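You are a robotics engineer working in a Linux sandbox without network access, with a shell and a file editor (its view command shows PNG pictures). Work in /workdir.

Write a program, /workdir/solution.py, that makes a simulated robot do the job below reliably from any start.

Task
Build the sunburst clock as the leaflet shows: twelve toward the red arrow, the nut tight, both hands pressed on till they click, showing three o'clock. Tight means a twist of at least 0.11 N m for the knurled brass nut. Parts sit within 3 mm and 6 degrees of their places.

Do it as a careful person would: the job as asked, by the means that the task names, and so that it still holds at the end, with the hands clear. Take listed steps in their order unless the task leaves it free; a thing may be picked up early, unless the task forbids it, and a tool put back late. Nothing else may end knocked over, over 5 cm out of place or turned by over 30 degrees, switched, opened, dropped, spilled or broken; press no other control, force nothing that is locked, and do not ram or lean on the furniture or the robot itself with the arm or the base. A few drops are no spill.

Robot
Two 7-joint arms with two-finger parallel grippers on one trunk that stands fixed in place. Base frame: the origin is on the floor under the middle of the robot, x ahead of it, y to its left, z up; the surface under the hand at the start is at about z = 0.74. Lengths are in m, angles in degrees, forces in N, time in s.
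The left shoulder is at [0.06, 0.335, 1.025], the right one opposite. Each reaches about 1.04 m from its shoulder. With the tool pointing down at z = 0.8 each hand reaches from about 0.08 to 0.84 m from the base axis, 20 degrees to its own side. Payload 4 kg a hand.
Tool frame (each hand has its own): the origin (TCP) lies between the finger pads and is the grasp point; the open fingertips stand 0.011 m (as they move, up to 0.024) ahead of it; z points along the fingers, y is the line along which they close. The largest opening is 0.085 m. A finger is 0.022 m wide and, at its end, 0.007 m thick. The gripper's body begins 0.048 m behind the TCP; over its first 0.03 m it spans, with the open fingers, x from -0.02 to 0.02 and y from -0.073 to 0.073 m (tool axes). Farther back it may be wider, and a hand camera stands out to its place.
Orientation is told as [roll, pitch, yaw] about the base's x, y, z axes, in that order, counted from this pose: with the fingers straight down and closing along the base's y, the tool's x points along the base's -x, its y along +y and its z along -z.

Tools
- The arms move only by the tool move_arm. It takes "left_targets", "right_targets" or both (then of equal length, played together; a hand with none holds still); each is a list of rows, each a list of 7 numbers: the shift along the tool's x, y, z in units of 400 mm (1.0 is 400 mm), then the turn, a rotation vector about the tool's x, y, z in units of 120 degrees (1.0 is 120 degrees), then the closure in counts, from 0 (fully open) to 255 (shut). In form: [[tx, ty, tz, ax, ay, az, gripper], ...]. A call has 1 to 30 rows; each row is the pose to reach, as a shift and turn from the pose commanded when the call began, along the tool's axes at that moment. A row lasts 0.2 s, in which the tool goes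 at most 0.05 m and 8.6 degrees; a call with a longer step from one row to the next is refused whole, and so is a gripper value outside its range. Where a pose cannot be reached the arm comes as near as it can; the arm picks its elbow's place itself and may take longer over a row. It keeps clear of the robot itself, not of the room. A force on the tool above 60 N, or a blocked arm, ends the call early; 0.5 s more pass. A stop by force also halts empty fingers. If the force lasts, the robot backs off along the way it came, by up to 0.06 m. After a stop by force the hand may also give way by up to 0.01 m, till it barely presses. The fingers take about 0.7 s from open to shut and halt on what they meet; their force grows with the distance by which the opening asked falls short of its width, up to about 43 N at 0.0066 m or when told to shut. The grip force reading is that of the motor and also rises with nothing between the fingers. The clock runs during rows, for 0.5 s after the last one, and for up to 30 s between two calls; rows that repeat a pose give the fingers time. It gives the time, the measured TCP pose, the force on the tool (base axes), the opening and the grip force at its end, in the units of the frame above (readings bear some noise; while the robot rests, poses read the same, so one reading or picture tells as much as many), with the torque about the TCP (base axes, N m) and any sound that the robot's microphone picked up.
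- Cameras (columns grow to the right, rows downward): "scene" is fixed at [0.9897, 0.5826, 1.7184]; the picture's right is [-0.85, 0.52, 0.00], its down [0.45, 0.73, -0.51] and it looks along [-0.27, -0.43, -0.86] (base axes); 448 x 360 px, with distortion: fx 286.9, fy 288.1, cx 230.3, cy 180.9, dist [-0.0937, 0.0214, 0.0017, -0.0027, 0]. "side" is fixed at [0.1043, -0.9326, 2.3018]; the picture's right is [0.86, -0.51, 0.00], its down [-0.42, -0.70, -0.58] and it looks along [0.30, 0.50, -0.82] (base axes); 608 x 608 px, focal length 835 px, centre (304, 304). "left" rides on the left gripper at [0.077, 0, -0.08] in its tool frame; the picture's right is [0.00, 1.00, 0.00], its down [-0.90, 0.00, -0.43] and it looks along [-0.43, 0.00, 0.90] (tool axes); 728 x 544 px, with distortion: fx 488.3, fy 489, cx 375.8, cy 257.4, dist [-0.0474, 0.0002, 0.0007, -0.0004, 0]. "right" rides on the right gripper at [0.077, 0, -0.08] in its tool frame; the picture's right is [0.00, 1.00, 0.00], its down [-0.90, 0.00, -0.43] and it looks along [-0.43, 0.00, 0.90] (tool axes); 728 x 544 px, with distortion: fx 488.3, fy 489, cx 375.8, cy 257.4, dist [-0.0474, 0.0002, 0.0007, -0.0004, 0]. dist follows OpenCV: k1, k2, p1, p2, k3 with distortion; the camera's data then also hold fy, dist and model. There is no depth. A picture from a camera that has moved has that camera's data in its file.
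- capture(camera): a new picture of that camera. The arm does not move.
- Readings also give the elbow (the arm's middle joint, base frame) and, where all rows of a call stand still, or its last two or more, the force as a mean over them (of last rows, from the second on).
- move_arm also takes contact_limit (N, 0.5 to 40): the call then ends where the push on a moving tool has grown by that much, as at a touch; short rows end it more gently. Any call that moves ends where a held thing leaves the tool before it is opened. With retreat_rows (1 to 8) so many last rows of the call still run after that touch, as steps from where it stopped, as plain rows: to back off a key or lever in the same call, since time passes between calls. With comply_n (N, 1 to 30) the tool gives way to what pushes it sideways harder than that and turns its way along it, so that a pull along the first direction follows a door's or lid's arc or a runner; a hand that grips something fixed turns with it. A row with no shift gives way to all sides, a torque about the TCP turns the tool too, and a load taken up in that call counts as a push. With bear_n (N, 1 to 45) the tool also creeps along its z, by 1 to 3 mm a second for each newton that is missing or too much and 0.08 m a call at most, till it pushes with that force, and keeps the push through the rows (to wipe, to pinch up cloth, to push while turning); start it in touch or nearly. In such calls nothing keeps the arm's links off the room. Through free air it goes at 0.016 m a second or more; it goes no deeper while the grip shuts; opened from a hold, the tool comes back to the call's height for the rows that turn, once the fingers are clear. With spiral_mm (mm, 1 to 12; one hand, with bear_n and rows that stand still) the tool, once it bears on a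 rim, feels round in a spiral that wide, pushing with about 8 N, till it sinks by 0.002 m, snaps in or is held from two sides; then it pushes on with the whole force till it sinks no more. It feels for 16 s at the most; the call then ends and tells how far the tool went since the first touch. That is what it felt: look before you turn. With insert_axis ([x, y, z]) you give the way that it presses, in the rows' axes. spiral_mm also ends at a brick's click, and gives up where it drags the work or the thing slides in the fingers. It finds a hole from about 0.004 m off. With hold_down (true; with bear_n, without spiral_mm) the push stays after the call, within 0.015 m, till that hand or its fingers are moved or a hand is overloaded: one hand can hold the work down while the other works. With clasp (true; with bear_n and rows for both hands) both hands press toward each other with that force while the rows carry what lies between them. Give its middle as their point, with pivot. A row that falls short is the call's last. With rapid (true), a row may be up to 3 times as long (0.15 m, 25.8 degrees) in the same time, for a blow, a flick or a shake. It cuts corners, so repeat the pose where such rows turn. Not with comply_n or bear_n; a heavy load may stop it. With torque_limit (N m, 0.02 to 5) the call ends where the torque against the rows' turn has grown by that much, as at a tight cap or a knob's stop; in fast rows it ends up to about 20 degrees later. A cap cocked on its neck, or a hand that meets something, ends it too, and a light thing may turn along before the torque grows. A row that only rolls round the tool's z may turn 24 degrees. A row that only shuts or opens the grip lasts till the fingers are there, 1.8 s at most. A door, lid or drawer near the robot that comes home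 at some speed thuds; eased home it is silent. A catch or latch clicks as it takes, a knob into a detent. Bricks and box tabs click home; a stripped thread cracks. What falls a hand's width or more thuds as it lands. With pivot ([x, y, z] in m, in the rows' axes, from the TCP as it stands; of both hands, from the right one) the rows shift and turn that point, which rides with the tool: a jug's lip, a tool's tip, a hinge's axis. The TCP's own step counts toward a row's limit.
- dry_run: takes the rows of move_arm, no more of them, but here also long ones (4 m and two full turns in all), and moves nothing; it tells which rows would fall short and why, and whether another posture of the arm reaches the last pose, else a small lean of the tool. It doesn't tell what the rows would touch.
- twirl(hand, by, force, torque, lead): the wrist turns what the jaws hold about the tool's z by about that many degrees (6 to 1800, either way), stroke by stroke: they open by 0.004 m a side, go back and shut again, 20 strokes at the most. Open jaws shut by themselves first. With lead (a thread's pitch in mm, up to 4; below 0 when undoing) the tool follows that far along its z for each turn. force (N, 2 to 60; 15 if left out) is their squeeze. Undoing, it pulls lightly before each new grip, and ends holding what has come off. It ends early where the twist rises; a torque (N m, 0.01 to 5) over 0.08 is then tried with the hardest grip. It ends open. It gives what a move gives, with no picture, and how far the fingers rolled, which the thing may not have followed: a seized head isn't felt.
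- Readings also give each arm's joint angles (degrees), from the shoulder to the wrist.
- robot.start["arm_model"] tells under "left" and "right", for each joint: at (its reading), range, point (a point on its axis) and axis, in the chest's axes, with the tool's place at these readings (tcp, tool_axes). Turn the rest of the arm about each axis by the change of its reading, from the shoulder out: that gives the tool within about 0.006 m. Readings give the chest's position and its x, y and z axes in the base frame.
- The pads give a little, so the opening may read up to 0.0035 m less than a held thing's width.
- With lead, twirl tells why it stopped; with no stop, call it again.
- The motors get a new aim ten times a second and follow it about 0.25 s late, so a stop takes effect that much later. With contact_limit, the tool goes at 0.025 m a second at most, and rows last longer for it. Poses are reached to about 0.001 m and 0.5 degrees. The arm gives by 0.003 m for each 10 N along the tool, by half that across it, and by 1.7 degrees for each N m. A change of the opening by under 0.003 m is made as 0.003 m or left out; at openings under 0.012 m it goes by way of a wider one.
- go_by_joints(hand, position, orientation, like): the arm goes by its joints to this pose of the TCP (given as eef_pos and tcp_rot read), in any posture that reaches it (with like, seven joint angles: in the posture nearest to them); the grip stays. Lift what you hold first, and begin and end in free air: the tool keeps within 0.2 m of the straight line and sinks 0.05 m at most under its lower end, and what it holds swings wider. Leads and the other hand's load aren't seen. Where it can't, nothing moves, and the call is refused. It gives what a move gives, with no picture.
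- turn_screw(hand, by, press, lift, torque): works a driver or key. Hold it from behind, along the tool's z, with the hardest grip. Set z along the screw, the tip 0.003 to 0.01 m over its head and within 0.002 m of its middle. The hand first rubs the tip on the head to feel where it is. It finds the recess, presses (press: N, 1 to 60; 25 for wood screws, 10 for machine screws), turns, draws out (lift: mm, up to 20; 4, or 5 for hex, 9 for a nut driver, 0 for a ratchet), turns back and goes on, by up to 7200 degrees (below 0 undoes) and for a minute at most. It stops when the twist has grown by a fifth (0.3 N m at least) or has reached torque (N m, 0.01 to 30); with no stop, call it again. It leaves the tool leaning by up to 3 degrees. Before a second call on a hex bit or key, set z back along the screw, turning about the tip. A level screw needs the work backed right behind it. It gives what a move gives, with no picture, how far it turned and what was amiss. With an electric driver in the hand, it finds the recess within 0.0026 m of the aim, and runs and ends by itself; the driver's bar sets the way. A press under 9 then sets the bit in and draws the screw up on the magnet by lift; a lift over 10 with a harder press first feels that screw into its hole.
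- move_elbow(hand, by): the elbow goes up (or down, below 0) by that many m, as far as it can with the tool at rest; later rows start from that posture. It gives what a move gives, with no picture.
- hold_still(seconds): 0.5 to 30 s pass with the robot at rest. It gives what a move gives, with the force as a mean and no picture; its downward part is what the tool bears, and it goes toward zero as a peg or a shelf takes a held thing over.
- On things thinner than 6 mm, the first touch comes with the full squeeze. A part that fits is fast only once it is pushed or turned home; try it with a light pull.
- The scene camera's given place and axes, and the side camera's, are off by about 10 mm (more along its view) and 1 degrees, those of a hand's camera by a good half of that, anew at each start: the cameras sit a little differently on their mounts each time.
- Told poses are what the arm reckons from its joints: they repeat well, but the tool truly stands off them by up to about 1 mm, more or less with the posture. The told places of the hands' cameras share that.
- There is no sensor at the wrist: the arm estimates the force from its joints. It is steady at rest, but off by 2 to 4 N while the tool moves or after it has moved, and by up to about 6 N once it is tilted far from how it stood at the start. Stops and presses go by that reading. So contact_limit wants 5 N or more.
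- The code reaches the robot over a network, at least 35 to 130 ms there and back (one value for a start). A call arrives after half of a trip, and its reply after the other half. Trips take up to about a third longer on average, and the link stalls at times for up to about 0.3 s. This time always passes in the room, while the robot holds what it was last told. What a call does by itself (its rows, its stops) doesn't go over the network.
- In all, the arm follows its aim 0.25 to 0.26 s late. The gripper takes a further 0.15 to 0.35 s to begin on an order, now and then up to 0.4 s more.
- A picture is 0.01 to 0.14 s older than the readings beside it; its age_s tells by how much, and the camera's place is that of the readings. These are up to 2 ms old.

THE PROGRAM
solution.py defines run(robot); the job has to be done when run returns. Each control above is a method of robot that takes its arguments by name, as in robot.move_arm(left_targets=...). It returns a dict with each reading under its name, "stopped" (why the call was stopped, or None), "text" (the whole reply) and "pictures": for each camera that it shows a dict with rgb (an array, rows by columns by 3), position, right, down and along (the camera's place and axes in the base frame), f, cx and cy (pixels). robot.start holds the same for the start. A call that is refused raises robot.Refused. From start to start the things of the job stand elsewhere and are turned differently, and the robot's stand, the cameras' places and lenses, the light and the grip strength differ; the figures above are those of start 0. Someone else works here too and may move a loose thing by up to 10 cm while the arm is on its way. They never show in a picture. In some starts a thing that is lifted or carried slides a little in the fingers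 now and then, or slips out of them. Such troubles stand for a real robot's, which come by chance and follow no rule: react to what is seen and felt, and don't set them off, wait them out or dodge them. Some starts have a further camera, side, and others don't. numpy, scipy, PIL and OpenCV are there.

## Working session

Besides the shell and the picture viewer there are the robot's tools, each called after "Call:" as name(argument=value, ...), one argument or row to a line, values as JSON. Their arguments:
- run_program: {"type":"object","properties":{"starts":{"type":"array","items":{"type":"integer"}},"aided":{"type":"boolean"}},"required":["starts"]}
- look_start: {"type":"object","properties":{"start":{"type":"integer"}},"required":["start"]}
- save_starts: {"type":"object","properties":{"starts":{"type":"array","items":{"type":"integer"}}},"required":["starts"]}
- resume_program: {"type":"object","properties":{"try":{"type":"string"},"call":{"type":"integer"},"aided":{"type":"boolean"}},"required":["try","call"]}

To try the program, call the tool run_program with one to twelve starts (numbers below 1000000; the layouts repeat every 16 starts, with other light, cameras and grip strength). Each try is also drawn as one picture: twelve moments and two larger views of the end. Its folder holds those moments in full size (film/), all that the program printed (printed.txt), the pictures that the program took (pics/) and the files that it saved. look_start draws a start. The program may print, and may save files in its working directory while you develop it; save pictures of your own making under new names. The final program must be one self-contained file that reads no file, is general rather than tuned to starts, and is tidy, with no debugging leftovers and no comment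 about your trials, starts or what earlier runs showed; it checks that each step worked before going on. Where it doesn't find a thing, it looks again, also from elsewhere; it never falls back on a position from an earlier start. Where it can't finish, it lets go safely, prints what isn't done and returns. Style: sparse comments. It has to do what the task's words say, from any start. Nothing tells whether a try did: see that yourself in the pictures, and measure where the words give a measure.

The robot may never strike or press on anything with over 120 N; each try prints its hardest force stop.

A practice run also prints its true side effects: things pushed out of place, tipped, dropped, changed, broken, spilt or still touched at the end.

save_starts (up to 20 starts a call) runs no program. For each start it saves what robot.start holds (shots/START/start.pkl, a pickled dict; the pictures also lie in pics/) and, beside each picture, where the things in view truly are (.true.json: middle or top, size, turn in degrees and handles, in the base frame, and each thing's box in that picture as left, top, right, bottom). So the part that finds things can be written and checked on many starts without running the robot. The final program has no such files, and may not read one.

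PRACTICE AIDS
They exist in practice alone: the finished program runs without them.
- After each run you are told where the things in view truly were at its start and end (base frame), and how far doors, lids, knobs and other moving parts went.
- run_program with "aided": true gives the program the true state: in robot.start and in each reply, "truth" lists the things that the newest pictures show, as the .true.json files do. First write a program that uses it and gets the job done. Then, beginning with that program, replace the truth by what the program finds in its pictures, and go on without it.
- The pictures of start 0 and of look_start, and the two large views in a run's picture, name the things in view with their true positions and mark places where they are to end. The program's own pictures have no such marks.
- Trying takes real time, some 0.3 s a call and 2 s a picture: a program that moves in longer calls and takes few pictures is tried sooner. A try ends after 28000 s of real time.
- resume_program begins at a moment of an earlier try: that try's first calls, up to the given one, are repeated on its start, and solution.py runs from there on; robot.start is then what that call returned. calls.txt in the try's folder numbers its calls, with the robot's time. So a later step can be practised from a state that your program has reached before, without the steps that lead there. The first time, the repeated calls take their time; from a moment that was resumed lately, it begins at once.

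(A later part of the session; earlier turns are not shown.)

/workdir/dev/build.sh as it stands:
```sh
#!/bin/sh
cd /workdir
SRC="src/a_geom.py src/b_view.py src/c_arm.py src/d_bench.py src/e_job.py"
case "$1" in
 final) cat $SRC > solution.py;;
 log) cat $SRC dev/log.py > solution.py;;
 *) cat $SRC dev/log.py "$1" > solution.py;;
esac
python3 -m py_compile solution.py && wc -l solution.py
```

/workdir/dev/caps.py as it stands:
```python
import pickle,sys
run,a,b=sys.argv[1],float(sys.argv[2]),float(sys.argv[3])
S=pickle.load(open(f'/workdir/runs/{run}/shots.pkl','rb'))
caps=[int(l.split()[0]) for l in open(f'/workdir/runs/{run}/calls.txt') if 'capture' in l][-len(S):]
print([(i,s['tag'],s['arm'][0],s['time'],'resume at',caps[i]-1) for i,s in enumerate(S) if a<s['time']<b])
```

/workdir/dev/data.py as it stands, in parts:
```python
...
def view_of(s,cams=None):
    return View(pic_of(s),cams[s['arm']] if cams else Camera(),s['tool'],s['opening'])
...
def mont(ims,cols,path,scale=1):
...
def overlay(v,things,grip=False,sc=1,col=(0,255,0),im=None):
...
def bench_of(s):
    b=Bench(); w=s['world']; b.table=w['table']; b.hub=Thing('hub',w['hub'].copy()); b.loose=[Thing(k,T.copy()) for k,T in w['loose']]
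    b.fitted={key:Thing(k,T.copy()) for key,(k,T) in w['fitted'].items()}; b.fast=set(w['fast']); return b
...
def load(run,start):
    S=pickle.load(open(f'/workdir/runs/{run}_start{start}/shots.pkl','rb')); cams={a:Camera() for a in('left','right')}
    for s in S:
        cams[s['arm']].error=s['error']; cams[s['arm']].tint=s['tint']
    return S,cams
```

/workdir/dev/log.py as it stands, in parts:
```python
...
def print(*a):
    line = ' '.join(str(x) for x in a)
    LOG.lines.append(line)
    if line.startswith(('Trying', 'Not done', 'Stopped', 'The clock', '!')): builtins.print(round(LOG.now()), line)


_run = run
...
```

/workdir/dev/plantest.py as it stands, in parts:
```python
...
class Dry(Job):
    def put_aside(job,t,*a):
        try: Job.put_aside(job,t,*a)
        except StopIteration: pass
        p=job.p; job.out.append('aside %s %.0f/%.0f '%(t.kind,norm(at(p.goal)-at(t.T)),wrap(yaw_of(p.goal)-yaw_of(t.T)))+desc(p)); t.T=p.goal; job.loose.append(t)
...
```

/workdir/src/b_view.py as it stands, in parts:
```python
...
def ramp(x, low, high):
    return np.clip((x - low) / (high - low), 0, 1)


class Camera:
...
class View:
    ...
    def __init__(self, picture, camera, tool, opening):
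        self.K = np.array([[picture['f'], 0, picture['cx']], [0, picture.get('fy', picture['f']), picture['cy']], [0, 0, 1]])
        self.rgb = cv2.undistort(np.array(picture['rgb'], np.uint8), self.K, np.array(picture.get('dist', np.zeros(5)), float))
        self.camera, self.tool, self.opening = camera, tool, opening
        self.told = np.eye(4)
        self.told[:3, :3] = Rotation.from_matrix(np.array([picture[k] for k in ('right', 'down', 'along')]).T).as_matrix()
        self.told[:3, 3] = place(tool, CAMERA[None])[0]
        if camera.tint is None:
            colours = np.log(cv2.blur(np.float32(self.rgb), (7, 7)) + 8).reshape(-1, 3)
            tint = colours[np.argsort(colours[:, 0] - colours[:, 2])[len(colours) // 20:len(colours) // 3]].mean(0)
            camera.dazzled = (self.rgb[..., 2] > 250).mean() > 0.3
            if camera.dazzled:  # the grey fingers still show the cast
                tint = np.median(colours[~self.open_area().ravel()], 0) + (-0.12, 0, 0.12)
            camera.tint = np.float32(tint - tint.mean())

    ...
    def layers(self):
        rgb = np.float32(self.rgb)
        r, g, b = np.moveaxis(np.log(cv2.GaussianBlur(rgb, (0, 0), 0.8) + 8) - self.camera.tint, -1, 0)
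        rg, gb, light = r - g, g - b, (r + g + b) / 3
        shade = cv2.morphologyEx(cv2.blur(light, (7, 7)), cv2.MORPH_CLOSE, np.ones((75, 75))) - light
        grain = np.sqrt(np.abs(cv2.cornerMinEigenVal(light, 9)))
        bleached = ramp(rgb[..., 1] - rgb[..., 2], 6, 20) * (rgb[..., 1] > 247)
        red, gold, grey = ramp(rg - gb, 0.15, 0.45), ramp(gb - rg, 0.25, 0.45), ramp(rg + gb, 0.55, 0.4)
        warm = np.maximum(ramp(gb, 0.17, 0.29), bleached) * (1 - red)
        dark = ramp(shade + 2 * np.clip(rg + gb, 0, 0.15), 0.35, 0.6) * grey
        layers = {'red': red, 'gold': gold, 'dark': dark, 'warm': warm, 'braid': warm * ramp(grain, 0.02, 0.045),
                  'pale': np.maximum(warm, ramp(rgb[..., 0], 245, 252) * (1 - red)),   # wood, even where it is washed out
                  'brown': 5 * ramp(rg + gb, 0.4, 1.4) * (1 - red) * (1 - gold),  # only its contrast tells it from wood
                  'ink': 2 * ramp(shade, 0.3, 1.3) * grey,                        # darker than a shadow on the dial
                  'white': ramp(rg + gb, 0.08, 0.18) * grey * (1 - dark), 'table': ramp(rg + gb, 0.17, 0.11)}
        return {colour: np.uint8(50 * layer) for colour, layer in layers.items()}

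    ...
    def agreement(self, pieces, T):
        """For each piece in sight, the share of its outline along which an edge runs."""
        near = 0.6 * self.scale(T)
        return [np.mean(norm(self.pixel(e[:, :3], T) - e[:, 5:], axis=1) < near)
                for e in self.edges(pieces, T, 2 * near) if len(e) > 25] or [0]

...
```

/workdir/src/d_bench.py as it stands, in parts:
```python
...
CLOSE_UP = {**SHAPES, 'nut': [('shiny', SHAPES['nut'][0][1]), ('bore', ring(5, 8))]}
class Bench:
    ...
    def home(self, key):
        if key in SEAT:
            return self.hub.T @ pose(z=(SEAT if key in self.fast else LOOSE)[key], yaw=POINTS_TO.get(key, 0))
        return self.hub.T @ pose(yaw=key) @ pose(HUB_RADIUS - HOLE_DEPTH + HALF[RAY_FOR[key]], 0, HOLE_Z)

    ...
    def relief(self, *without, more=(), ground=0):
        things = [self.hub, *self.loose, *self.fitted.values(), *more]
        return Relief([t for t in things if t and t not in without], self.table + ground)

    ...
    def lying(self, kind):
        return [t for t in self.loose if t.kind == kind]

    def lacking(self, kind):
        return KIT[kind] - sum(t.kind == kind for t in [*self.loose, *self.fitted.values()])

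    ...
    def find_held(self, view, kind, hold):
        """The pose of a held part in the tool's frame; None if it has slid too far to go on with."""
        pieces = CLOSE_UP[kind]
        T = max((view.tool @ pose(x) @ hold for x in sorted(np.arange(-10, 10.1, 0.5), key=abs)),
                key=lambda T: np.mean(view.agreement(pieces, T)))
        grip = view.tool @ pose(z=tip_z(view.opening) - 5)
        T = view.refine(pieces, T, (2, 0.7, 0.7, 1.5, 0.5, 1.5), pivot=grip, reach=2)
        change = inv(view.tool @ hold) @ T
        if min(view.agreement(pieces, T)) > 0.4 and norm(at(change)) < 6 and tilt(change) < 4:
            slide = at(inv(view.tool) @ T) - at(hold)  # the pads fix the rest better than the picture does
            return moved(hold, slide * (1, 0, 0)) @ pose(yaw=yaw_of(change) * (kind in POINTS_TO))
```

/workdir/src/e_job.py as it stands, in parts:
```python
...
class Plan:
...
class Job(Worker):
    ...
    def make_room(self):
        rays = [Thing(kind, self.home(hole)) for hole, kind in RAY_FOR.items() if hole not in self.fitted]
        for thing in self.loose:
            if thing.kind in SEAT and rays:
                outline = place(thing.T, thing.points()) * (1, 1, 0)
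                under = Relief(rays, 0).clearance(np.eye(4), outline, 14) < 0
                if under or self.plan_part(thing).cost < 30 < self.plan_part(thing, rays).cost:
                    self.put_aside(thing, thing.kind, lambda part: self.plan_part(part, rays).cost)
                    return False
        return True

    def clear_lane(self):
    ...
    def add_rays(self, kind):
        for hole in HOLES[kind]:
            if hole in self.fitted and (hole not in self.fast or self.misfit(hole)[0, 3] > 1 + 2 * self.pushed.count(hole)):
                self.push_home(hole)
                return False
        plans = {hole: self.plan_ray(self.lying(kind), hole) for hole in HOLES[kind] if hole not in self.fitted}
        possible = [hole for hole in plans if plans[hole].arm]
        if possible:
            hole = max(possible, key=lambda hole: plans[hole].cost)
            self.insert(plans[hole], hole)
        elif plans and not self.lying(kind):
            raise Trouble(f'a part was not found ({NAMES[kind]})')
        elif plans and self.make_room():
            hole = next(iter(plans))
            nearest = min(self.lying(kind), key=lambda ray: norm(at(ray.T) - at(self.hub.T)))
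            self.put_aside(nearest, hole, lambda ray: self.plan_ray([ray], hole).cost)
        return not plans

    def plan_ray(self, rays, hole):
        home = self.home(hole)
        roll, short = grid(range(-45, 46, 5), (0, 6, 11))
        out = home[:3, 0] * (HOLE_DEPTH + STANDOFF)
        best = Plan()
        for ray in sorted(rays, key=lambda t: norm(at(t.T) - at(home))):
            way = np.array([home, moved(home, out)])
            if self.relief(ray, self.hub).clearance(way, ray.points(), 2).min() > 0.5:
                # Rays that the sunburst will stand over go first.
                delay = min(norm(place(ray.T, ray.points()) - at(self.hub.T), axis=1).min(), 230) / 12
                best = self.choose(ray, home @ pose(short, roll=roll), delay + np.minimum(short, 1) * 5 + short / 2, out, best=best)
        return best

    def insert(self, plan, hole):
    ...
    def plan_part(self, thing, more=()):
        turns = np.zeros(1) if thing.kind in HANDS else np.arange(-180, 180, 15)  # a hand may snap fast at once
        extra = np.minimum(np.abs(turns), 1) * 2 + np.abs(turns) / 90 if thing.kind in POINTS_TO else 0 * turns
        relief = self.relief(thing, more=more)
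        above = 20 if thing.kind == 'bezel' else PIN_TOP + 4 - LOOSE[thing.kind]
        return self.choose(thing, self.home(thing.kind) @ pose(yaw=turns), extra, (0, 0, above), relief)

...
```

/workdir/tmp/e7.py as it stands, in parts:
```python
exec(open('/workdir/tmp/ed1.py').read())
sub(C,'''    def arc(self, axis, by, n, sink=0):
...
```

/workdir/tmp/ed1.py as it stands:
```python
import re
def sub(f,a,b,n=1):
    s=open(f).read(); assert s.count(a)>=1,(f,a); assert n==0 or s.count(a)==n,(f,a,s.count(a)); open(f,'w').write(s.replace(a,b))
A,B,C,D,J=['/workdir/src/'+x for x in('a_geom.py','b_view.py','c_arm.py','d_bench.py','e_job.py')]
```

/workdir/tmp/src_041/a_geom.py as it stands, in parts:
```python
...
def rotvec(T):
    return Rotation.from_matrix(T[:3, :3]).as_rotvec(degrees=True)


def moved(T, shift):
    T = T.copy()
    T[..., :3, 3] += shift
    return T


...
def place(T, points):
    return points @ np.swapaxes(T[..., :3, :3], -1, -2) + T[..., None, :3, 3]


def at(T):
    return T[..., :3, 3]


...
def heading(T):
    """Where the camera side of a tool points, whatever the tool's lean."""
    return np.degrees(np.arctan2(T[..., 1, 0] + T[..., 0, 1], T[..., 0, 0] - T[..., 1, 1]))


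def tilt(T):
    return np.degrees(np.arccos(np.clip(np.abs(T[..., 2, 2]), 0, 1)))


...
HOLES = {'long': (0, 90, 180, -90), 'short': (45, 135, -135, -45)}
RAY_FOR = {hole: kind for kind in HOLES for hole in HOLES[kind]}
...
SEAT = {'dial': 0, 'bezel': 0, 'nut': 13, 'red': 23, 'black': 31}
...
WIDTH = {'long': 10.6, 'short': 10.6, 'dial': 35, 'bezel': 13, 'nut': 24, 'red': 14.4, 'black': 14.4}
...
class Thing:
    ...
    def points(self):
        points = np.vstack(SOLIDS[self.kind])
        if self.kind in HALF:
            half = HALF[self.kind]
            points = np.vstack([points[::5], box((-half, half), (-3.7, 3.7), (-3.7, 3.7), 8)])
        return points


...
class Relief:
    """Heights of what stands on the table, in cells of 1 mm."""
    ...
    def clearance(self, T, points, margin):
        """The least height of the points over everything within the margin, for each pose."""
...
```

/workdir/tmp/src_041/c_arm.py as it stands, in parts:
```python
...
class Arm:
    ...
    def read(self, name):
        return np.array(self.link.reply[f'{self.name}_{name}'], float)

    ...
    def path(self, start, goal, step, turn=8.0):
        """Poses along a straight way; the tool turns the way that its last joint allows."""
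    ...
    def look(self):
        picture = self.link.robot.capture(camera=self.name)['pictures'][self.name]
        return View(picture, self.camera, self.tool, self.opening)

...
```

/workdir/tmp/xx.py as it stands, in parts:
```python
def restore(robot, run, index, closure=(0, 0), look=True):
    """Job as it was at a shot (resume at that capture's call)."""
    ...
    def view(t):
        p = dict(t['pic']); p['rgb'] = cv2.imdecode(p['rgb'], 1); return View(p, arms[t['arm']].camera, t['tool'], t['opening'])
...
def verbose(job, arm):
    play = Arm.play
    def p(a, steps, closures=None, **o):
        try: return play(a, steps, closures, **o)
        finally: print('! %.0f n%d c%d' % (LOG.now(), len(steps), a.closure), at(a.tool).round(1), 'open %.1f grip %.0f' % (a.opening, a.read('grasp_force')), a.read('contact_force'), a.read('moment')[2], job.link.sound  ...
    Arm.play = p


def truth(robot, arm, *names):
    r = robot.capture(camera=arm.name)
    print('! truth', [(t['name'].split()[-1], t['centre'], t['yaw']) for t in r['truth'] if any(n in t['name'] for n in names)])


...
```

```bash
cd /workdir && cat > tmp/ed.py <<'EOF'
import sys; sys.path.insert(0,'/workdir/tmp')
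from ed1 import *
sub(D, '''        pieces = CLOSE_UP[kind]
''', '''        pieces = [piece for piece in CLOSE_UP[kind] if piece[0] != 'white' or not view.camera.dazzled]
''')
sub(B, '''                  'ink': 2 * ramp(shade, 0.3, 1.3) * grey,                        # darker than a shadow on the dial
''', '''                  'ink': 2 * ramp(shade + 0.3 * self.camera.dazzled, 0.3, 1.3) * grey,  # darker than a shadow on the dial
''')
EOF
python3 tmp/ed.py; sed -i 's/camera.dazzled = (self.rgb\[..., 2\] > 250).mean() > 0.3/camera.dazzled = float(np.mean(self.rgb[..., 2] > 250)) > 0.3/' src/b_view.py; (python3 dev/t_glare.py 275 ic 044:160 044:161  > tmp/g1.txt 2>&1 & python3 dev/t_glare.py 275 ic 041:149 044:171 > tmp/g2.txt 2>&1; wait); grep -hE "^[0-9]|held long|held dial|on black|Error" tmp/g1.txt tmp/g2.txt | cut -c1-170
cat > tmp/x.py <<'EOF'


def experiment(robot):
    capture = robot.capture
    level = {a: np.median(np.asarray(robot.start['pictures'][a]['rgb'])[100:380, :, 1]) for a in ('left', 'right')}
    gain = 1 if max(level.values()) > 235 else 255 / level['left']
    class R:
        def __getattr__(self, name): return getattr(robot, name)
        def capture(self, camera):
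            r = capture(camera=camera)
            if camera == 'left': r['pictures'][camera]['rgb'] = np.uint8(np.clip(np.asarray(r['pictures'][camera]['rgb']) * gain, 0, 255))
            return r
    print('! gain', round(gain, 2))
    _run(R())
EOF
dev/build.sh tmp/x.py
```

```text
161 51 missing set() {180} set()
held dial  n  2 mean [ 0.22  0.    0.   -0.08] sd [0.03 0.   0.   0.22] xy90/max [0.25 0.25] at [161  50] yawmax 0.3 [161  50]
held long  n  9 mean [-2.73  0.    0.    0.  ] sd [2.25 0.   0.   0.  ] xy90/max [5.52 5.64] at [160  20] yawmax 0.0 [160  20]
on black   n  5 mean [-0.22  0.06  0.    0.04] sd [0.04 0.03 0.   0.35] xy90/max [0.26 0.27] at [161  77] yawmax 0.7 [161  77]
held dial  n  2 mean [0.55 0.   0.   0.05] sd [0.06 0.   0.   0.12] xy90/max [0.59 0.61] at [149  59] yawmax 0.2 [171  44]
held long  n  8 mean [-2.05  0.    0.    0.  ] sd [2.61 0.   0.   0.  ] xy90/max [5.27 5.38] at [171  21] yawmax 0.0 [149  24]
on black   n  7 mean [-0.17  0.06  0.   -0.02] sd [0.05 0.06 0.   0.17] xy90/max [0.29 0.3 ] at [171  68] yawmax 0.3 [149  87]
1669 solution.py
```

```bash
cd /workdir && cat > tmp/ed.py <<'EOF'
import sys; sys.path.insert(0,'/workdir/tmp')
from ed1 import *
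sub(D, '''        pieces = [piece for piece in CLOSE_UP[kind] if piece[0] != 'white' or not view.camera.dazzled]
''', '''        pieces = CLOSE_UP[kind]
''')
sub(D, '''        if min(view.agreement(pieces, T)) > 0.4 and norm''', '''        judge = max if view.camera.dazzled else min  # glare can swallow a white piece
        if judge(view.agreement(pieces, T)) > 0.4 and norm''')
EOF
python3 tmp/ed.py; (python3 dev/t_glare.py 275 c 044:160 044:161  > tmp/g1.txt 2>&1 & python3 dev/t_glare.py 275 c 041:149 044:171 > tmp/g2.txt 2>&1; wait); grep -hE "^[0-9]|held long|held dial|on black|Error" tmp/g1.txt tmp/g2.txt | cut -c1-170; dev/build.sh tmp/x.py
```

```text
held dial  n  2 mean [ 0.18  0.    0.   -0.14] sd [0.08 0.   0.   0.15] xy90/max [0.24 0.26] at [161  50] yawmax 0.3 [161  50]
held long  n  9 mean [-0.13  0.    0.    0.  ] sd [0.66 0.   0.   0.  ] xy90/max [0.93 1.63] at [160  32] yawmax 0.0 [160  20]
held dial  n  2 mean [0.19 0.   0.   0.02] sd [0.   0.   0.   0.08] xy90/max [0.19 0.19] at [149  59] yawmax 0.1 [171  44]
held long  n  8 mean [-0.01  0.    0.    0.  ] sd [0.19 0.   0.   0.  ] xy90/max [0.28 0.35] at [171  27] yawmax 0.0 [149  24]
1670 solution.py
```

```bash
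cd /workdir && grep -v shot runs/044_start160/log.txt | cut -c1-200 | grep -B12 -A12 "missed its hole"; for s in 161 175 167; do echo == $s; grep -v shot runs/044_start$s/log.txt | cut -c1-170 | grep -B3 -A5 "grip missed" | grep -v "hub \["; done
```

```text
 128 insert 90
     hub [6.949e+02 4.000e-01] -0.2
 138 take long l c16 [718 170 758] 0/0
     again True [ 0.8 -0.4  0. ] 0.2
     held [0.3 0.  0. ] 0.0
     hub [694.5  -0.7] -0.2 90:-0.4
     forces 3.2(0.8) 2.6(-0.4) 4.7(1.1)
 170 insert 0
     hub [ 6.951e+02 -4.000e-01] 0.0 90:-0.2
 181 take long r c16 [724 119 758] 21/25
     again True [1.6 0.1 0. ] 0.4
     held [-0.4  0.   0. ] 0.0
Trying again: a ray missed its hole
 203 put_away
     hub [694.9   0.7] 0.1 90:-3.7
     stock long rest[714 196 740] short rest[ 618 -354  740] dial[871 425 740] bezel[ 795 -216  740] long[713 221 758] long[708 273 758] long[569 251 747] short[ 612 -328  758] short[ 626 -378  758] s
 243 insert 0
     hub [6.948e+02 1.000e-01] -0.3 90:-4.2
 258 take long l c23 [713 221 758] 20/25
     again True [ 0.7 -0.1  0. ] 0.1
     held [-0.1  0.   0. ] 0.0
     hub [6.94e+02 1.00e-01] -0.3 90:-4.0 0:-2.8
     forces 1.0(-0.3) 9.6(5.3) 22.9(9.6) -0.4(-0.0) 0.6(0.1) 3.4(1.2)
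 286 insert 180
 286 take long l c21 [708 273 758] 0/0
== 161
 840 take black r c5 [ 510 -407  741] 9/9
     again True [-0.2 -1.1  0. ] -0.1
Trying again: the grip missed (long black hand)
     stock long rest[599 397 741] short rest[ 567 -220  741] black[ 538 -455  741] lacking []
 881 take black r c5 [ 538 -455  741] 9/9
     again True [ 0.1 -0.9  0. ] -0.3
     held [0.2 0.  0. ] 0.0
== 175
 519 take nut l c1 [540 160 739] 4/4
     again False [0. 0. 0.] 0.0
     again True [0.4 0.3 0.2] 0.0
Trying again: the grip missed (nut)
     stock long rest[567 327 739] short rest[ 530 -250  739] nut[605 155 739] red[ 574 -110  739] black[ 633 -372  739] lacking []
 563 take nut l c1 [605 155 739] 4/4
     again True [-0.2  1.6  0. ] 0.0
     held [1.4 0.  0. ] 0.0
== 167
 429 take dial l c3 [813 267 740] 9/9
     again True [ 0.5 -0.2  0. ] 0.1
Trying again: the grip missed (dial)
     stock long rest[590 314 740] short rest[ 588 -250  740] dial[804 171 740] bezel[ 760 -410  740] nut[747 477 740] red[ 663 -161  740] black[ 800 -103  740] lacking []
 465 take dial l c4 [804 171 740] 12/12
     again True [ 0.1 -0.1  0. ] 0.3
     held [0.9 0.  0. ] 0.0
```

```bash
cd /workdir && python3 dev/caps.py 044_start160 175 225; sed -n '/^[0-9]* \(19[0-9]\|20[0-6]\)\./p' runs/044_start160/calls.txt | tr '\n' ';'; cat > tmp/x2.py <<'EOF'


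def experiment(robot):
    job, arm = restore(robot, '044_start160', IDX, (0, 255))
    verbose(job, arm)
    v = arm.look(); print('! hold', at(arm.hold).round(1), at(arm.tool @ arm.hold).round(1), rotvec(arm.tool @ arm.hold).round(1))
    truth(robot, arm, 'ray', 'hub')
EOF
cat > tmp/t.py <<'EOF'
exec(open('/workdir/dev/data.py').read())
S,cams=load('044',160)
I=[i for i,s in enumerate(S) if 175<s['time']<225 and s['tag']!='overview']
ims=[]
for i in I:
    s=S[i]; v=view_of(s,cams); b=bench_of(s); th=[b.hub]
    if s['held']: th.append(Thing(s['held'][0],s['tool']@s['held'][1])); T=th[-1].T; print(at(T),rotvec(T),at(s['tool']),tilt(s['tool']),heading(s['tool']))
    ims.append(overlay(v,th))
mont(ims,2,'/workdir/v/a.png',0.8)
EOF
python3 tmp/t.py
```

```text
[(22, 'inspect', 'r', 180.6, 'resume at', 92), (23, 'reach_for', 'r', 185.1, 'resume at', 96), (24, 'carry', 'r', 195.6, 'resume at', 105), (25, 'inspect', 'r', 224.1, 'resume at', 125)]
101 190.1 s move_arm;102 191.5 s move_arm;103 192.4 s move_arm;104 194.2 s move_arm;105 195.6 s move_arm;106 195.6 s capture;107 197.2 s move_arm;108 198.6 s move_arm;109 200.1 s move_arm;110 201.9 s move_arm;111 203.0 s move_arm;112 204.6 s move_arm;113 205.5 s move_arm;[828.83  -1.44 783.48] [10.07 -0.17 -0.58] [827.   -5.9 800.1] 24.948972318637015 -3.247686637960222
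```

View /workdir/v/a.png

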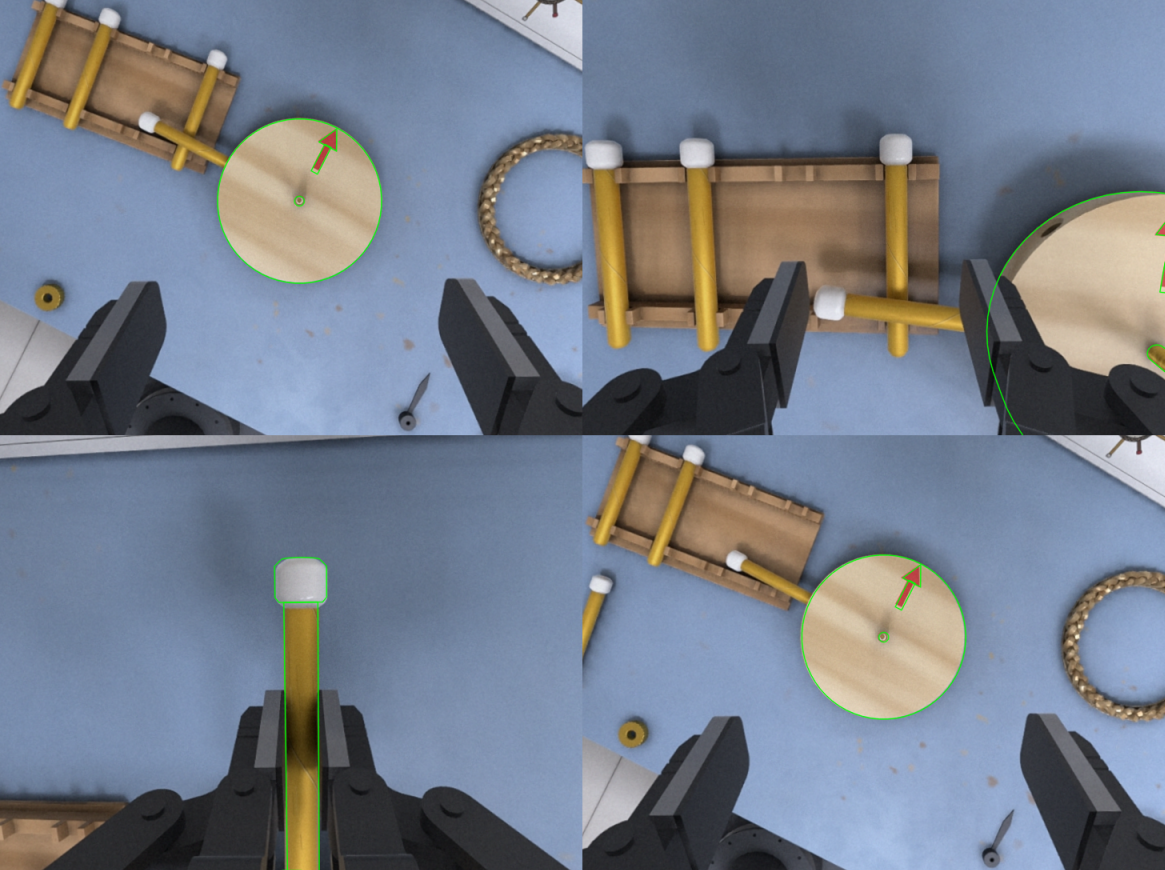

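```bash
cd /workdir && cat > tmp/ed.py <<'EOF'
import sys; sys.path.insert(0,'/workdir/tmp')
from ed1 import *
sub(J, '''        rays = [Thing(kind, self.home(hole)) for hole, kind in RAY_FOR.items() if hole not in self.fitted]
        for thing in self.loose:
            if thing.kind in SEAT and rays:
                outline = place(thing.T, thing.points()) * (1, 1, 0)
                under = Relief(rays, 0).clearance(np.eye(4), outline, 14) < 0
                if under or self.plan_part(thing).cost < 30 < self.plan_part(thing, rays).cost:
                    self.put_aside(thing, thing.kind, lambda part: self.plan_part(part, rays).cost)
                    return False
        return True
''', '''        rays = [Thing(kind, self.home(hole)) for hole, kind in RAY_FOR.items() if hole not in self.fitted]
        near = self.beneath(rays, 14)
        for thing in self.loose:
            if thing.kind in SEAT and rays:
                if thing in near or self.plan_part(thing).cost < 30 < self.plan_part(thing, rays).cost:
                    self.put_aside(thing, thing.kind, lambda part: self.plan_part(part, rays).cost)
                    return False
        return True
''')
sub(D, '''    def lacking(self, kind):
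''', '''    def beneath(self, things, margin):
        """The loose parts over which these things would stand."""
        roof = Relief(things, 0)
        return [t for t in self.loose if t.kind in WIDTH and roof.clearance(np.eye(4), place(t.T, t.points()) * (1, 1, 0), margin) < 0]

    def lacking(self, kind):
''')
sub(J, '''            hole = next(iter(plans))
            nearest = min(self.lying(kind), key=lambda ray: norm(at(ray.T) - at(self.hub.T)))
            self.put_aside''', '''            in_way = self.beneath([Thing(kind, self.home(hole)) for hole in plans], 4)
            nearest = min(in_way or self.lying(kind), key=lambda ray: norm(at(ray.T) - at(self.hub.T)))
            hole = next(hole for hole in HOLES[nearest.kind] if hole not in self.fitted)
            self.put_aside''')
sub(J, '''        best = Plan()
        for ray in sorted(rays, key=lambda t: norm(at(t.T) - at(home))):
            way = np.array([home, moved(home, out)])
            if self.relief(ray, self.hub).clearance(way, ray.points(), 2).min() > 0.5:
''', '''        best, way = Plan(), np.array([home, moved(home, out)])
        in_way = {*self.beneath([Thing(RAY_FOR[hole], home)], 4)}
        for ray in sorted(rays, key=lambda t: norm(at(t.T) - at(home))):
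            if in_way <= {ray} and self.relief(ray, self.hub).clearance(way, ray.points(), 2).min() > 0.5:
''')
EOF
python3 tmp/ed.py; cat dev/plantest.py | head -70
```

```text
import sys,pickle,json,glob,time
exec(open('/workdir/dev/data.py').read())
for f in ('src/c_arm.py','src/e_job.py'): exec(open('/workdir/'+f).read())
class Fake:
    def __init__(s,i): s.start=pickle.load(open(f'/workdir/shots/{i}/start.pkl','rb'))
def layout(i):
    things=[]
    for f in glob.glob(f'/workdir/shots/{i}/pics/*.true.json'):
        t=json.load(open(f)); t=t if isinstance(t,list) else t['things']
        for x in map(from_truth,t):
            if x and not any(o.kind==x.kind and norm(at(o.T)-at(x.T))<5 for o in things): things.append(x)
    return things
def desc(p): return '%s%.0f(%.0f/%.0f)'%(p.arm.name[0],p.cost,tilt(p.thing.T@p.grasp),tilt(p.goal@p.grasp)) if p.arm else 'NONE'
class Dry(Job):
    def put_aside(job,t,*a):
        try: Job.put_aside(job,t,*a)
        except StopIteration: pass
        p=job.p; job.out.append('aside %s %.0f/%.0f '%(t.kind,norm(at(p.goal)-at(t.T)),wrap(yaw_of(p.goal)-yaw_of(t.T)))+desc(p)); t.T=p.goal; job.loose.append(t)
    def carry(job,*a): raise StopIteration
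    def clear_lane(job): pass
    def free_hands(job): pass
    def insert(job,p,h):
        job.out.append('%d:'%h+desc(p)+('s' if (inv(job.home(h))@p.goal)[0,3]>1 else '')+('b' if (p.grasp[0,0]<0) else '')+('n' if p.opening<22 else ''))
        job.loose.remove(p.thing); job.fitted[h]=Thing(p.thing.kind,job.hub.T@hanging(h)); job.fast.add(h)
    def inspect(job,arm=None): pass
    def take(job,p): job.p=p; job.loose.remove(p.thing)
    def seat(job,arm,goal):
        p=job.p; kind=p.thing.kind
        job.out.append(kind+':'+desc(p)+('%+.0f'%wrap(yaw_of(p.goal)-yaw_of(job.home(kind))) if kind in POINTS_TO else ''))
        job.fast.add(kind); job.fitted[kind]=Thing(kind,job.home(kind))
    def prepare(job): pass
    def work(job,step,*a):
        for _ in range(20):
            if step(*a): return
        raise Trouble('loop')
def dry(i):
    job=Dry(Fake(i)); th=layout(i); job.out=[]
    hubs=[t for t in th if t.kind=='hub']
    job.hub=hubs[0] if hubs else Thing('hub',pose(*{11:(745,150),14:(695,-50)}[i],778))
    job.loose=[t for t in th if t.kind!='hub']
    job.bare[(175 if job.hub.T[0,3]<720 else 225):620, 250:1350] = True
    return job
if __name__=='__main__':
  for i in map(int,sys.argv[1:]):
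    job=dry(i); t0=time.time()
    try: job.build()
    except Trouble as t: job.out.append('TROUBLE '+str(t))
    print(i,at(job.hub.T)[:2],' '.join(job.out),'%.0fs'%(time.time()-t0),flush=True)
```

```bash
cd /workdir && (python3 dev/plantest.py 0 1 2 3 4 5 6 7 > tmp/g1.txt 2>&1 & python3 dev/plantest.py 8 9 10 11 12 13 14 15 > tmp/g2.txt 2>&1; wait); cat tmp/g1.txt tmp/g2.txt | sed 's/ dial:.*\(TROUBLE.*\)/ \1/; s/ dial:.*//' | cut -c1-330
```

```text
0 [695.   0.] aside black 136/-111 r24(0/0) 0:l14(20/25) 180:l15(0/0) -90:l19(5/16) 90:l19(0/0) 45:l35(20/10)s -135:r31(0/20) -45:r29(0/20) 135:r29(5/0)
1 [695.  50.] 0:l23(15/21) 180:l21(0/0) -90:l20(5/11) 90:l19(0/0) 45:l27(0/20) -135:l30(10/0) -45:r31(0/15)s 135:r30(0/5)s
2 [695.  50.] aside bezel 54/0 r18(0/0) 0:l21(15/21) 180:l21(0/0) -90:l20(5/11) 90:l19(0/0) 45:l32(7/7)s -135:r31(0/20) -45:r29(5/20) 135:r29(0/5)
3 [695.   0.] aside black 268/-54 r27(0/0) 0:l23(20/25) 180:l21(0/0) -90:l21(5/16) 90:l19(0/0) -45:r28(5/11)s 45:l30(10/20) -135:r32(5/7)s 135:r32(0/0)s
4 [695. 150.] 180:l14(5/7) 0:l19(15/15) 90:l19(0/0) -90:l19(0/0) -45:r26(0/20) -135:l30(7/5) 45:l31(14/11)s 135:r31(0/15)s
5 [745.  50.] aside nut 124/0 l15(0/0) aside black 351/-21 r35(0/0) 0:l24(25/29) -90:l21(0/20) 180:l21(0/0) 90:l19(0/0) -45:r33(5/21)s 45:l33(11/16)s -135:r32(5/11)s 135:r31(0/10)s
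6 [695. -50.] 0:r18(20/21) -90:l22(10/22) 180:l21(0/0) 90:l19(0/0) 45:l35(21/11) -135:r27(0/5) -45:r29(0/20) 135:r29(0/0)
7 [695.  50.] 0:l19(15/21) 180:l21(0/0) -90:l20(5/11) 90:l19(0/0) 45:l29(10/20) -135:l31(11/5) 135:r29(0/20) -45:r29(0/20)
8 [695.  50.] aside red 80/166 l19(0/0) 0:l18(15/21) 180:l20(0/0) -90:l20(5/11) 90:l19(0/0) 45:l30(5/10)s -135:r30(11/21) 135:r29(0/20) -45:r31(0/15)s
9 [695.  50.] aside dial 86/0 l21(6/6) 0:l19(15/21) 180:l20(0/0) -90:l20(5/11) 90:l19(0/0) -45:r28(0/15)s 45:l29(5/20) -135:l30(0/0)s 135:r29(0/20)
10 [695. -50.] aside bezel 48/0 r11(0/0) 0:r23(21/21) -90:l22(10/22) 180:l21(0/0) 90:l19(0/0) 45:l29(20/15) -135:r31(0/20) -45:r29(0/20) 135:r29(0/0)
11 [745. 150.] 0:l25(20/22) 180:l22(0/10) -90:l20(0/10) 90:l19(0/0) -45:l34(10/22) 135:l31(5/0)s 45:l31(7/16)s -135:l33(16/5)s
12 [695.  50.] aside black 164/21 r24(0/0) 0:l18(15/21) 180:l20(0/0) -90:l20(5/11) 90:l19(0/0) 45:l30(10/20) -135:r31(0/20) -45:r31(0/15)s 135:r30(0/5)s
13 [695.  50.] 0:l17(15/21) 180:l19(0/0) -90:l20(5/11) 90:l19(0/0) 45:l21(0/20) 135:r24(0/20) -135:l28(5/0) -45:r29(0/20)
14 [695. -50.] 0:r23(15/21) 180:l21(0/0) -90:r21(14/10) 90:l19(0/0) 45:r33(10/22)s -135:r31(5/20) -45:r30(0/10)s 135:r30(5/5)s
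15 [695.   0.] aside bezel 102/0 r13(0/0) aside nut 168/0 l14(0/0) 0:l24(20/25) 180:l21(0/0) -90:l21(5/16) 90:l19(0/0) 45:l31(5/11)s -135:l30(7/5)s -45:r29(0/20) 135:r30(0/0)s
```

```bash
cd /workdir && dev/build.sh tmp/x.py
cp tmp/x.py dev/dazzle_left.py
```

```text
1675 solution.py
```

Call:
run_program(
  starts=[165,1048,176,173,187],
  aided=true,
)

```text
start 165: the program ran to its end; ended at 674 s after 387 calls; force stops 0; side effects: none; picture: runs/048_start165/film.png
truly, at the start (base frame, m): long gold ray middle [0.642, 0.389, 0.758], turned -75.0 degrees; long gold ray middle [0.656, 0.339, 0.758], turned -75.0 degrees; long gold ray middle [0.67, 0.289, 0.758], turned -75.0 degrees; long gold ray middle [0.683, 0.239, 0.758], turned -75.0 degrees; short brown ray middle [0.595, -0.183, 0.758], turned -90.0 degrees; short brown ray middle [0.595, -0.235, 0.758], turned -90.0 degrees; short brown ray middle [0.595, -0.287, 0.758], turned -90.0 degrees; short brown ray middle [0.595, -0.339, 0.758], turned -90.0 degrees; clock dial middle [0.878, 0.293, 0.747], turned 153.0 degrees; plaited bezel middle [0.745, -0.257, 0.746], turned 105.0 degrees; knurled brass nut middle [0.61, 0.07, 0.744], turned -97.0 degrees; short red hand middle [0.594, 0.001, 0.744], turned 62.0 degrees; long black hand middle [0.631, -0.064, 0.744], turned -69.0 degrees; ray rest middle [0.66, 0.313, 0.749], turned -75.0 degrees; ray rest middle [0.592, -0.261, 0.749], turned -90.0 degrees; clock hub middle [0.745, 0.05, 0.778], turned -90.0 degrees
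truly, at the end (base frame, m): long gold ray middle [0.746, 0.149, 0.764], turned -1.0 degrees; long gold ray middle [0.647, 0.05, 0.765], turned 92.0 degrees; long gold ray middle [0.745, -0.048, 0.766], turned 178.0 degrees; long gold ray middle [0.845, 0.051, 0.766], turned -89.0 degrees; short brown ray middle [0.805, -0.008, 0.765], turned -135.0 degrees; short brown ray middle [0.804, 0.11, 0.766], turned -45.0 degrees; short brown ray middle [0.687, -0.008, 0.765], turned 132.0 degrees; short brown ray middle [0.606, -0.275, 0.758], turned -58.0 degrees; clock dial middle [0.878, 0.293, 0.747], turned 153.0 degrees; plaited bezel middle [0.745, -0.257, 0.746], turned 105.0 degrees; knurled brass nut middle [0.585, 0.19, 0.744], turned -97.0 degrees; short red hand middle [0.594, 0.001, 0.744], turned 62.0 degrees; long black hand middle [0.727, -0.406, 0.744], turned -79.0 degrees; ray rest middle [0.593, -0.266, 0.749], turned -90.0 degrees; ray rest middle [0.66, 0.312, 0.749], turned -74.0 degrees
0 ! gain 1
447 Trying again: the fingers met something on the way down
569 ! go right [658. 130. 812.] 137 21 miss [ 195.4 -290.1  136. ] [  17.6   -0.5 -104.8] [-16.  43. -21. 101. -13.  24.  42.]
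569 Trying again: a part slipped from the fingers (short brown rays)
597 Trying again: a part is out of reach (short brown rays)
629 Trying again: a part is out of reach (short brown rays)
659 Stopped: a part is out of reach (short brown rays)
674 Not done: short brown rays: not in place; dial: not in place; bezel: not in place; nut: not in place; short red hand: not in place; long black hand: not in place

start 1048: the program ran to its end; ended at 926 s after 522 calls; force stops 0; side effects: none; picture: runs/048_start1048/film.png
truly, at the start (base frame, m): long gold ray middle [0.606, 0.38, 0.758], turned -92.0 degrees; long gold ray middle [0.605, 0.328, 0.758], turned -92.0 degrees; long gold ray middle [0.603, 0.276, 0.758], turned -92.0 degrees; long gold ray middle [0.602, 0.224, 0.758], turned -92.0 degrees; short brown ray middle [0.544, -0.204, 0.758], turned -60.0 degrees; short brown ray middle [0.57, -0.249, 0.758], turned -60.0 degrees; short brown ray middle [0.595, -0.294, 0.758], turned -60.0 degrees; short brown ray middle [0.621, -0.34, 0.758], turned -60.0 degrees; clock dial middle [0.82, 0.216, 0.747], turned 146.0 degrees; plaited bezel middle [0.781, -0.202, 0.746], turned -41.0 degrees; knurled brass nut middle [0.785, 0.46, 0.744], turned 77.0 degrees; short red hand middle [0.612, -0.071, 0.744], turned 104.0 degrees; long black hand middle [0.714, -0.348, 0.744], turned 39.0 degrees; ray rest middle [0.601, 0.302, 0.749], turned -92.0 degrees; clock hub middle [0.695, 0.05, 0.778], turned -90.0 degrees; ray rest middle [0.58, -0.273, 0.749], turned -60.0 degrees
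truly, at the end (base frame, m): long gold ray middle [0.696, 0.148, 0.764], turned -1.0 degrees; long gold ray middle [0.697, -0.05, 0.766], turned -179.0 degrees; long gold ray middle [0.596, 0.049, 0.765], turned 90.0 degrees; long gold ray middle [0.795, 0.049, 0.766], turned -90.0 degrees; short brown ray middle [0.755, 0.108, 0.766], turned -44.0 degrees; short brown ray middle [0.754, -0.01, 0.765], turned -138.0 degrees; short brown ray middle [0.637, -0.009, 0.765], turned 134.0 degrees; short brown ray middle [0.637, 0.108, 0.767], turned 43.0 degrees; clock dial middle [0.696, 0.049, 0.784], turned -89.0 degrees; plaited bezel middle [0.696, 0.05, 0.784], turned -50.0 degrees; knurled brass nut middle [0.696, 0.049, 0.795], turned -129.0 degrees; short red hand middle [0.696, 0.036, 0.805], turned -89.0 degrees; long black hand middle [0.717, 0.049, 0.813], turned -90.0 degrees; ray rest middle [0.601, 0.301, 0.749], turned -92.0 degrees; ray rest middle [0.582, -0.275, 0.749], turned -61.0 degrees
0 ! gain 1
546 Trying again: a part slid in the fingers (nut)
926 The clock is built.

start 176: the program ran to its end; ended at 885 s after 491 calls; force stops 0; side effects: none; picture: runs/048_start176/film.png
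truly, at the start (base frame, m): long gold ray middle [0.709, 0.273, 0.758], turned -84.0 degrees; long gold ray middle [0.715, 0.222, 0.758], turned -84.0 degrees; long gold ray middle [0.72, 0.17, 0.758], turned -84.0 degrees; long gold ray middle [0.725, 0.118, 0.758], turned -84.0 degrees; short brown ray middle [0.598, -0.279, 0.758], turned -74.0 degrees; short brown ray middle [0.612, -0.329, 0.758], turned -74.0 degrees; short brown ray middle [0.626, -0.379, 0.758], turned -74.0 degrees; short brown ray middle [0.64, -0.429, 0.758], turned -74.0 degrees; clock dial middle [0.871, 0.425, 0.747], turned -131.0 degrees; plaited bezel middle [0.796, -0.217, 0.746], turned -55.0 degrees; knurled brass nut middle [0.507, 0.168, 0.744], turned 114.0 degrees; short red hand middle [0.518, -0.319, 0.744], turned -92.0 degrees; long black hand middle [0.575, -0.032, 0.744], turned 21.0 degrees; ray rest middle [0.617, -0.355, 0.749], turned -74.0 degrees; clock hub middle [0.695, 0.0, 0.778], turned -90.0 degrees; ray rest middle [0.715, 0.196, 0.749], turned -84.0 degrees
truly, at the end (base frame, m): long gold ray middle [0.697, 0.099, 0.764], turned -5.0 degrees; long gold ray middle [0.697, -0.099, 0.766], turned -178.0 degrees; long gold ray middle [0.597, -0.001, 0.765], turned 91.0 degrees; long gold ray middle [0.795, 0.001, 0.766], turned -88.0 degrees; short brown ray middle [0.754, 0.06, 0.766], turned -44.0 degrees; short brown ray middle [0.637, -0.059, 0.765], turned 134.0 degrees; short brown ray middle [0.638, 0.059, 0.767], turned 42.0 degrees; short brown ray middle [0.755, -0.058, 0.765], turned -134.0 degrees; clock dial middle [0.696, 0.001, 0.784], turned -90.0 degrees; plaited bezel middle [0.697, 0.0, 0.784], turned -29.0 degrees; knurled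 brass nut middle [0.696, 0.0, 0.795], turned 43.0 degrees; short red hand middle [0.696, -0.013, 0.805], turned -89.0 degrees; long black hand middle [0.717, 0.0, 0.813], turned -90.0 degrees; ray rest middle [0.617, -0.358, 0.749], turned -75.0 degrees
0 ! gain 1.31
444 ! go left [694.  -1. 860.] 51 18 miss [-215.6  278.1 -106.9] [ 10.1   0.6 -31.4] [  4.  65.   7.  40.  -1.  58. -19.]
444 Trying again: a part slipped from the fingers (dial)
884 The clock is built.

start 173: the program ran to its end; ended at 609 s after 358 calls; force stops 0; side effects: none; picture: runs/048_start173/film.png
truly, at the start (base frame, m): long gold ray middle [0.621, 0.37, 0.758], turned -87.0 degrees; long gold ray middle [0.624, 0.318, 0.758], turned -87.0 degrees; long gold ray middle [0.627, 0.266, 0.758], turned -87.0 degrees; long gold ray middle [0.63, 0.214, 0.758], turned -87.0 degrees; short brown ray middle [0.579, -0.062, 0.758], turned -80.0 degrees; short brown ray middle [0.588, -0.114, 0.758], turned -80.0 degrees; short brown ray middle [0.597, -0.165, 0.758], turned -80.0 degrees; short brown ray middle [0.606, -0.216, 0.758], turned -80.0 degrees; clock dial middle [0.789, 0.214, 0.747], turned 122.0 degrees; plaited bezel middle [0.788, -0.199, 0.746], turned -150.0 degrees; knurled brass nut middle [0.575, 0.469, 0.744], turned 101.0 degrees; short red hand middle [0.673, -0.463, 0.744], turned 35.0 degrees; long black hand middle [0.8, -0.359, 0.744], turned -26.0 degrees; ray rest middle [0.59, -0.14, 0.749], turned -80.0 degrees; ray rest middle [0.623, 0.291, 0.749], turned -87.0 degrees; clock hub middle [0.695, 0.05, 0.778], turned -90.0 degrees
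truly, at the end (base frame, m): long gold ray middle [0.697, -0.05, 0.766], turned -179.0 degrees; long gold ray middle [0.697, 0.148, 0.764], turned 0.0 degrees; long gold ray middle [0.597, 0.048, 0.765], turned 91.0 degrees; long gold ray middle [0.795, 0.047, 0.766], turned -92.0 degrees; short brown ray middle [0.636, -0.01, 0.765], turned 134.0 degrees; short brown ray middle [0.755, -0.01, 0.765], turned -136.0 degrees; short brown ray middle [0.755, 0.107, 0.766], turned -46.0 degrees; short brown ray middle [0.637, 0.107, 0.767], turned 46.0 degrees; clock dial middle [0.696, 0.049, 0.785], turned -90.0 degrees; plaited bezel middle [0.696, 0.05, 0.784], turned 171.0 degrees; knurled brass nut middle [0.641, 0.239, 0.748], turned 98.0 degrees; short red hand middle [0.673, -0.463, 0.744], turned 35.0 degrees; long black hand middle [0.8, -0.359, 0.744], turned -26.0 degrees; ray rest middle [0.622, 0.293, 0.749], turned -87.0 degrees
0 ! gain 1.59
494 ! go left [696.  48. 855.] -65 0 miss [143.4  18.2 -27. ] [-0.1  0.2 -1.1] [  7.  54. -15.  64.  14.  64.  44.]
494 Trying again: a part slipped from the fingers (nut)
517 Trying again: a part is out of reach (nut)
544 Trying again: a part is out of reach (nut)
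572 Trying again: a part is out of reach (nut)
599 Stopped: a part is out of reach (nut)
609 Not done: nut: not in place; short red hand: not in place; long black hand: not in place

start 187: the program ran to its end; ended at 714 s after 411 calls; force stops 0; side effects: none; picture: runs/048_start187/film.png
truly, at the start (base frame, m): long gold ray middle [0.623, 0.567, 0.758], turned -74.0 degrees; long gold ray middle [0.638, 0.517, 0.758], turned -74.0 degrees; long gold ray middle [0.653, 0.467, 0.758], turned -74.0 degrees; long gold ray middle [0.667, 0.417, 0.758], turned -74.0 degrees; short brown ray middle [0.614, -0.081, 0.758], turned -98.0 degrees; short brown ray middle [0.607, -0.133, 0.758], turned -98.0 degrees; short brown ray middle [0.6, -0.184, 0.758], turned -98.0 degrees; short brown ray middle [0.593, -0.236, 0.758], turned -98.0 degrees; clock dial middle [0.874, 0.335, 0.747], turned -147.0 degrees; plaited bezel middle [0.874, -0.142, 0.746], turned 70.0 degrees; knurled brass nut middle [0.583, 0.265, 0.744], turned -58.0 degrees; short red hand middle [0.686, 0.011, 0.744], turned -106.0 degrees; long black hand middle [0.758, -0.32, 0.744], turned -126.0 degrees; ray rest middle [0.601, -0.158, 0.749], turned -98.0 degrees; ray rest middle [0.643, 0.491, 0.749], turned -74.0 degrees; clock hub middle [0.745, 0.15, 0.778], turned -90.0 degrees
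truly, at the end (base frame, m): long gold ray middle [0.746, 0.249, 0.764], turned -1.0 degrees; long gold ray middle [0.744, 0.051, 0.766], turned 178.0 degrees; long gold ray middle [0.647, 0.151, 0.765], turned 89.0 degrees; long gold ray middle [0.845, 0.149, 0.766], turned -91.0 degrees; short brown ray middle [0.687, 0.209, 0.767], turned 45.0 degrees; short brown ray middle [0.804, 0.09, 0.765], turned -136.0 degrees; short brown ray middle [0.686, 0.092, 0.765], turned 132.0 degrees; short brown ray middle [0.805, 0.208, 0.766], turned -45.0 degrees; clock dial middle [0.745, 0.15, 0.784], turned -90.0 degrees; plaited bezel middle [0.744, 0.149, 0.784], turned 94.0 degrees; knurled brass nut middle [0.746, 0.15, 0.795], turned -102.0 degrees; short red hand middle [0.746, 0.137, 0.805], turned -90.0 degrees; long black hand middle [0.767, 0.15, 0.813], turned -91.0 degrees; ray rest middle [0.642, 0.491, 0.749], turned -74.0 degrees
0 ! gain 1.45
714 The clock is built.
```

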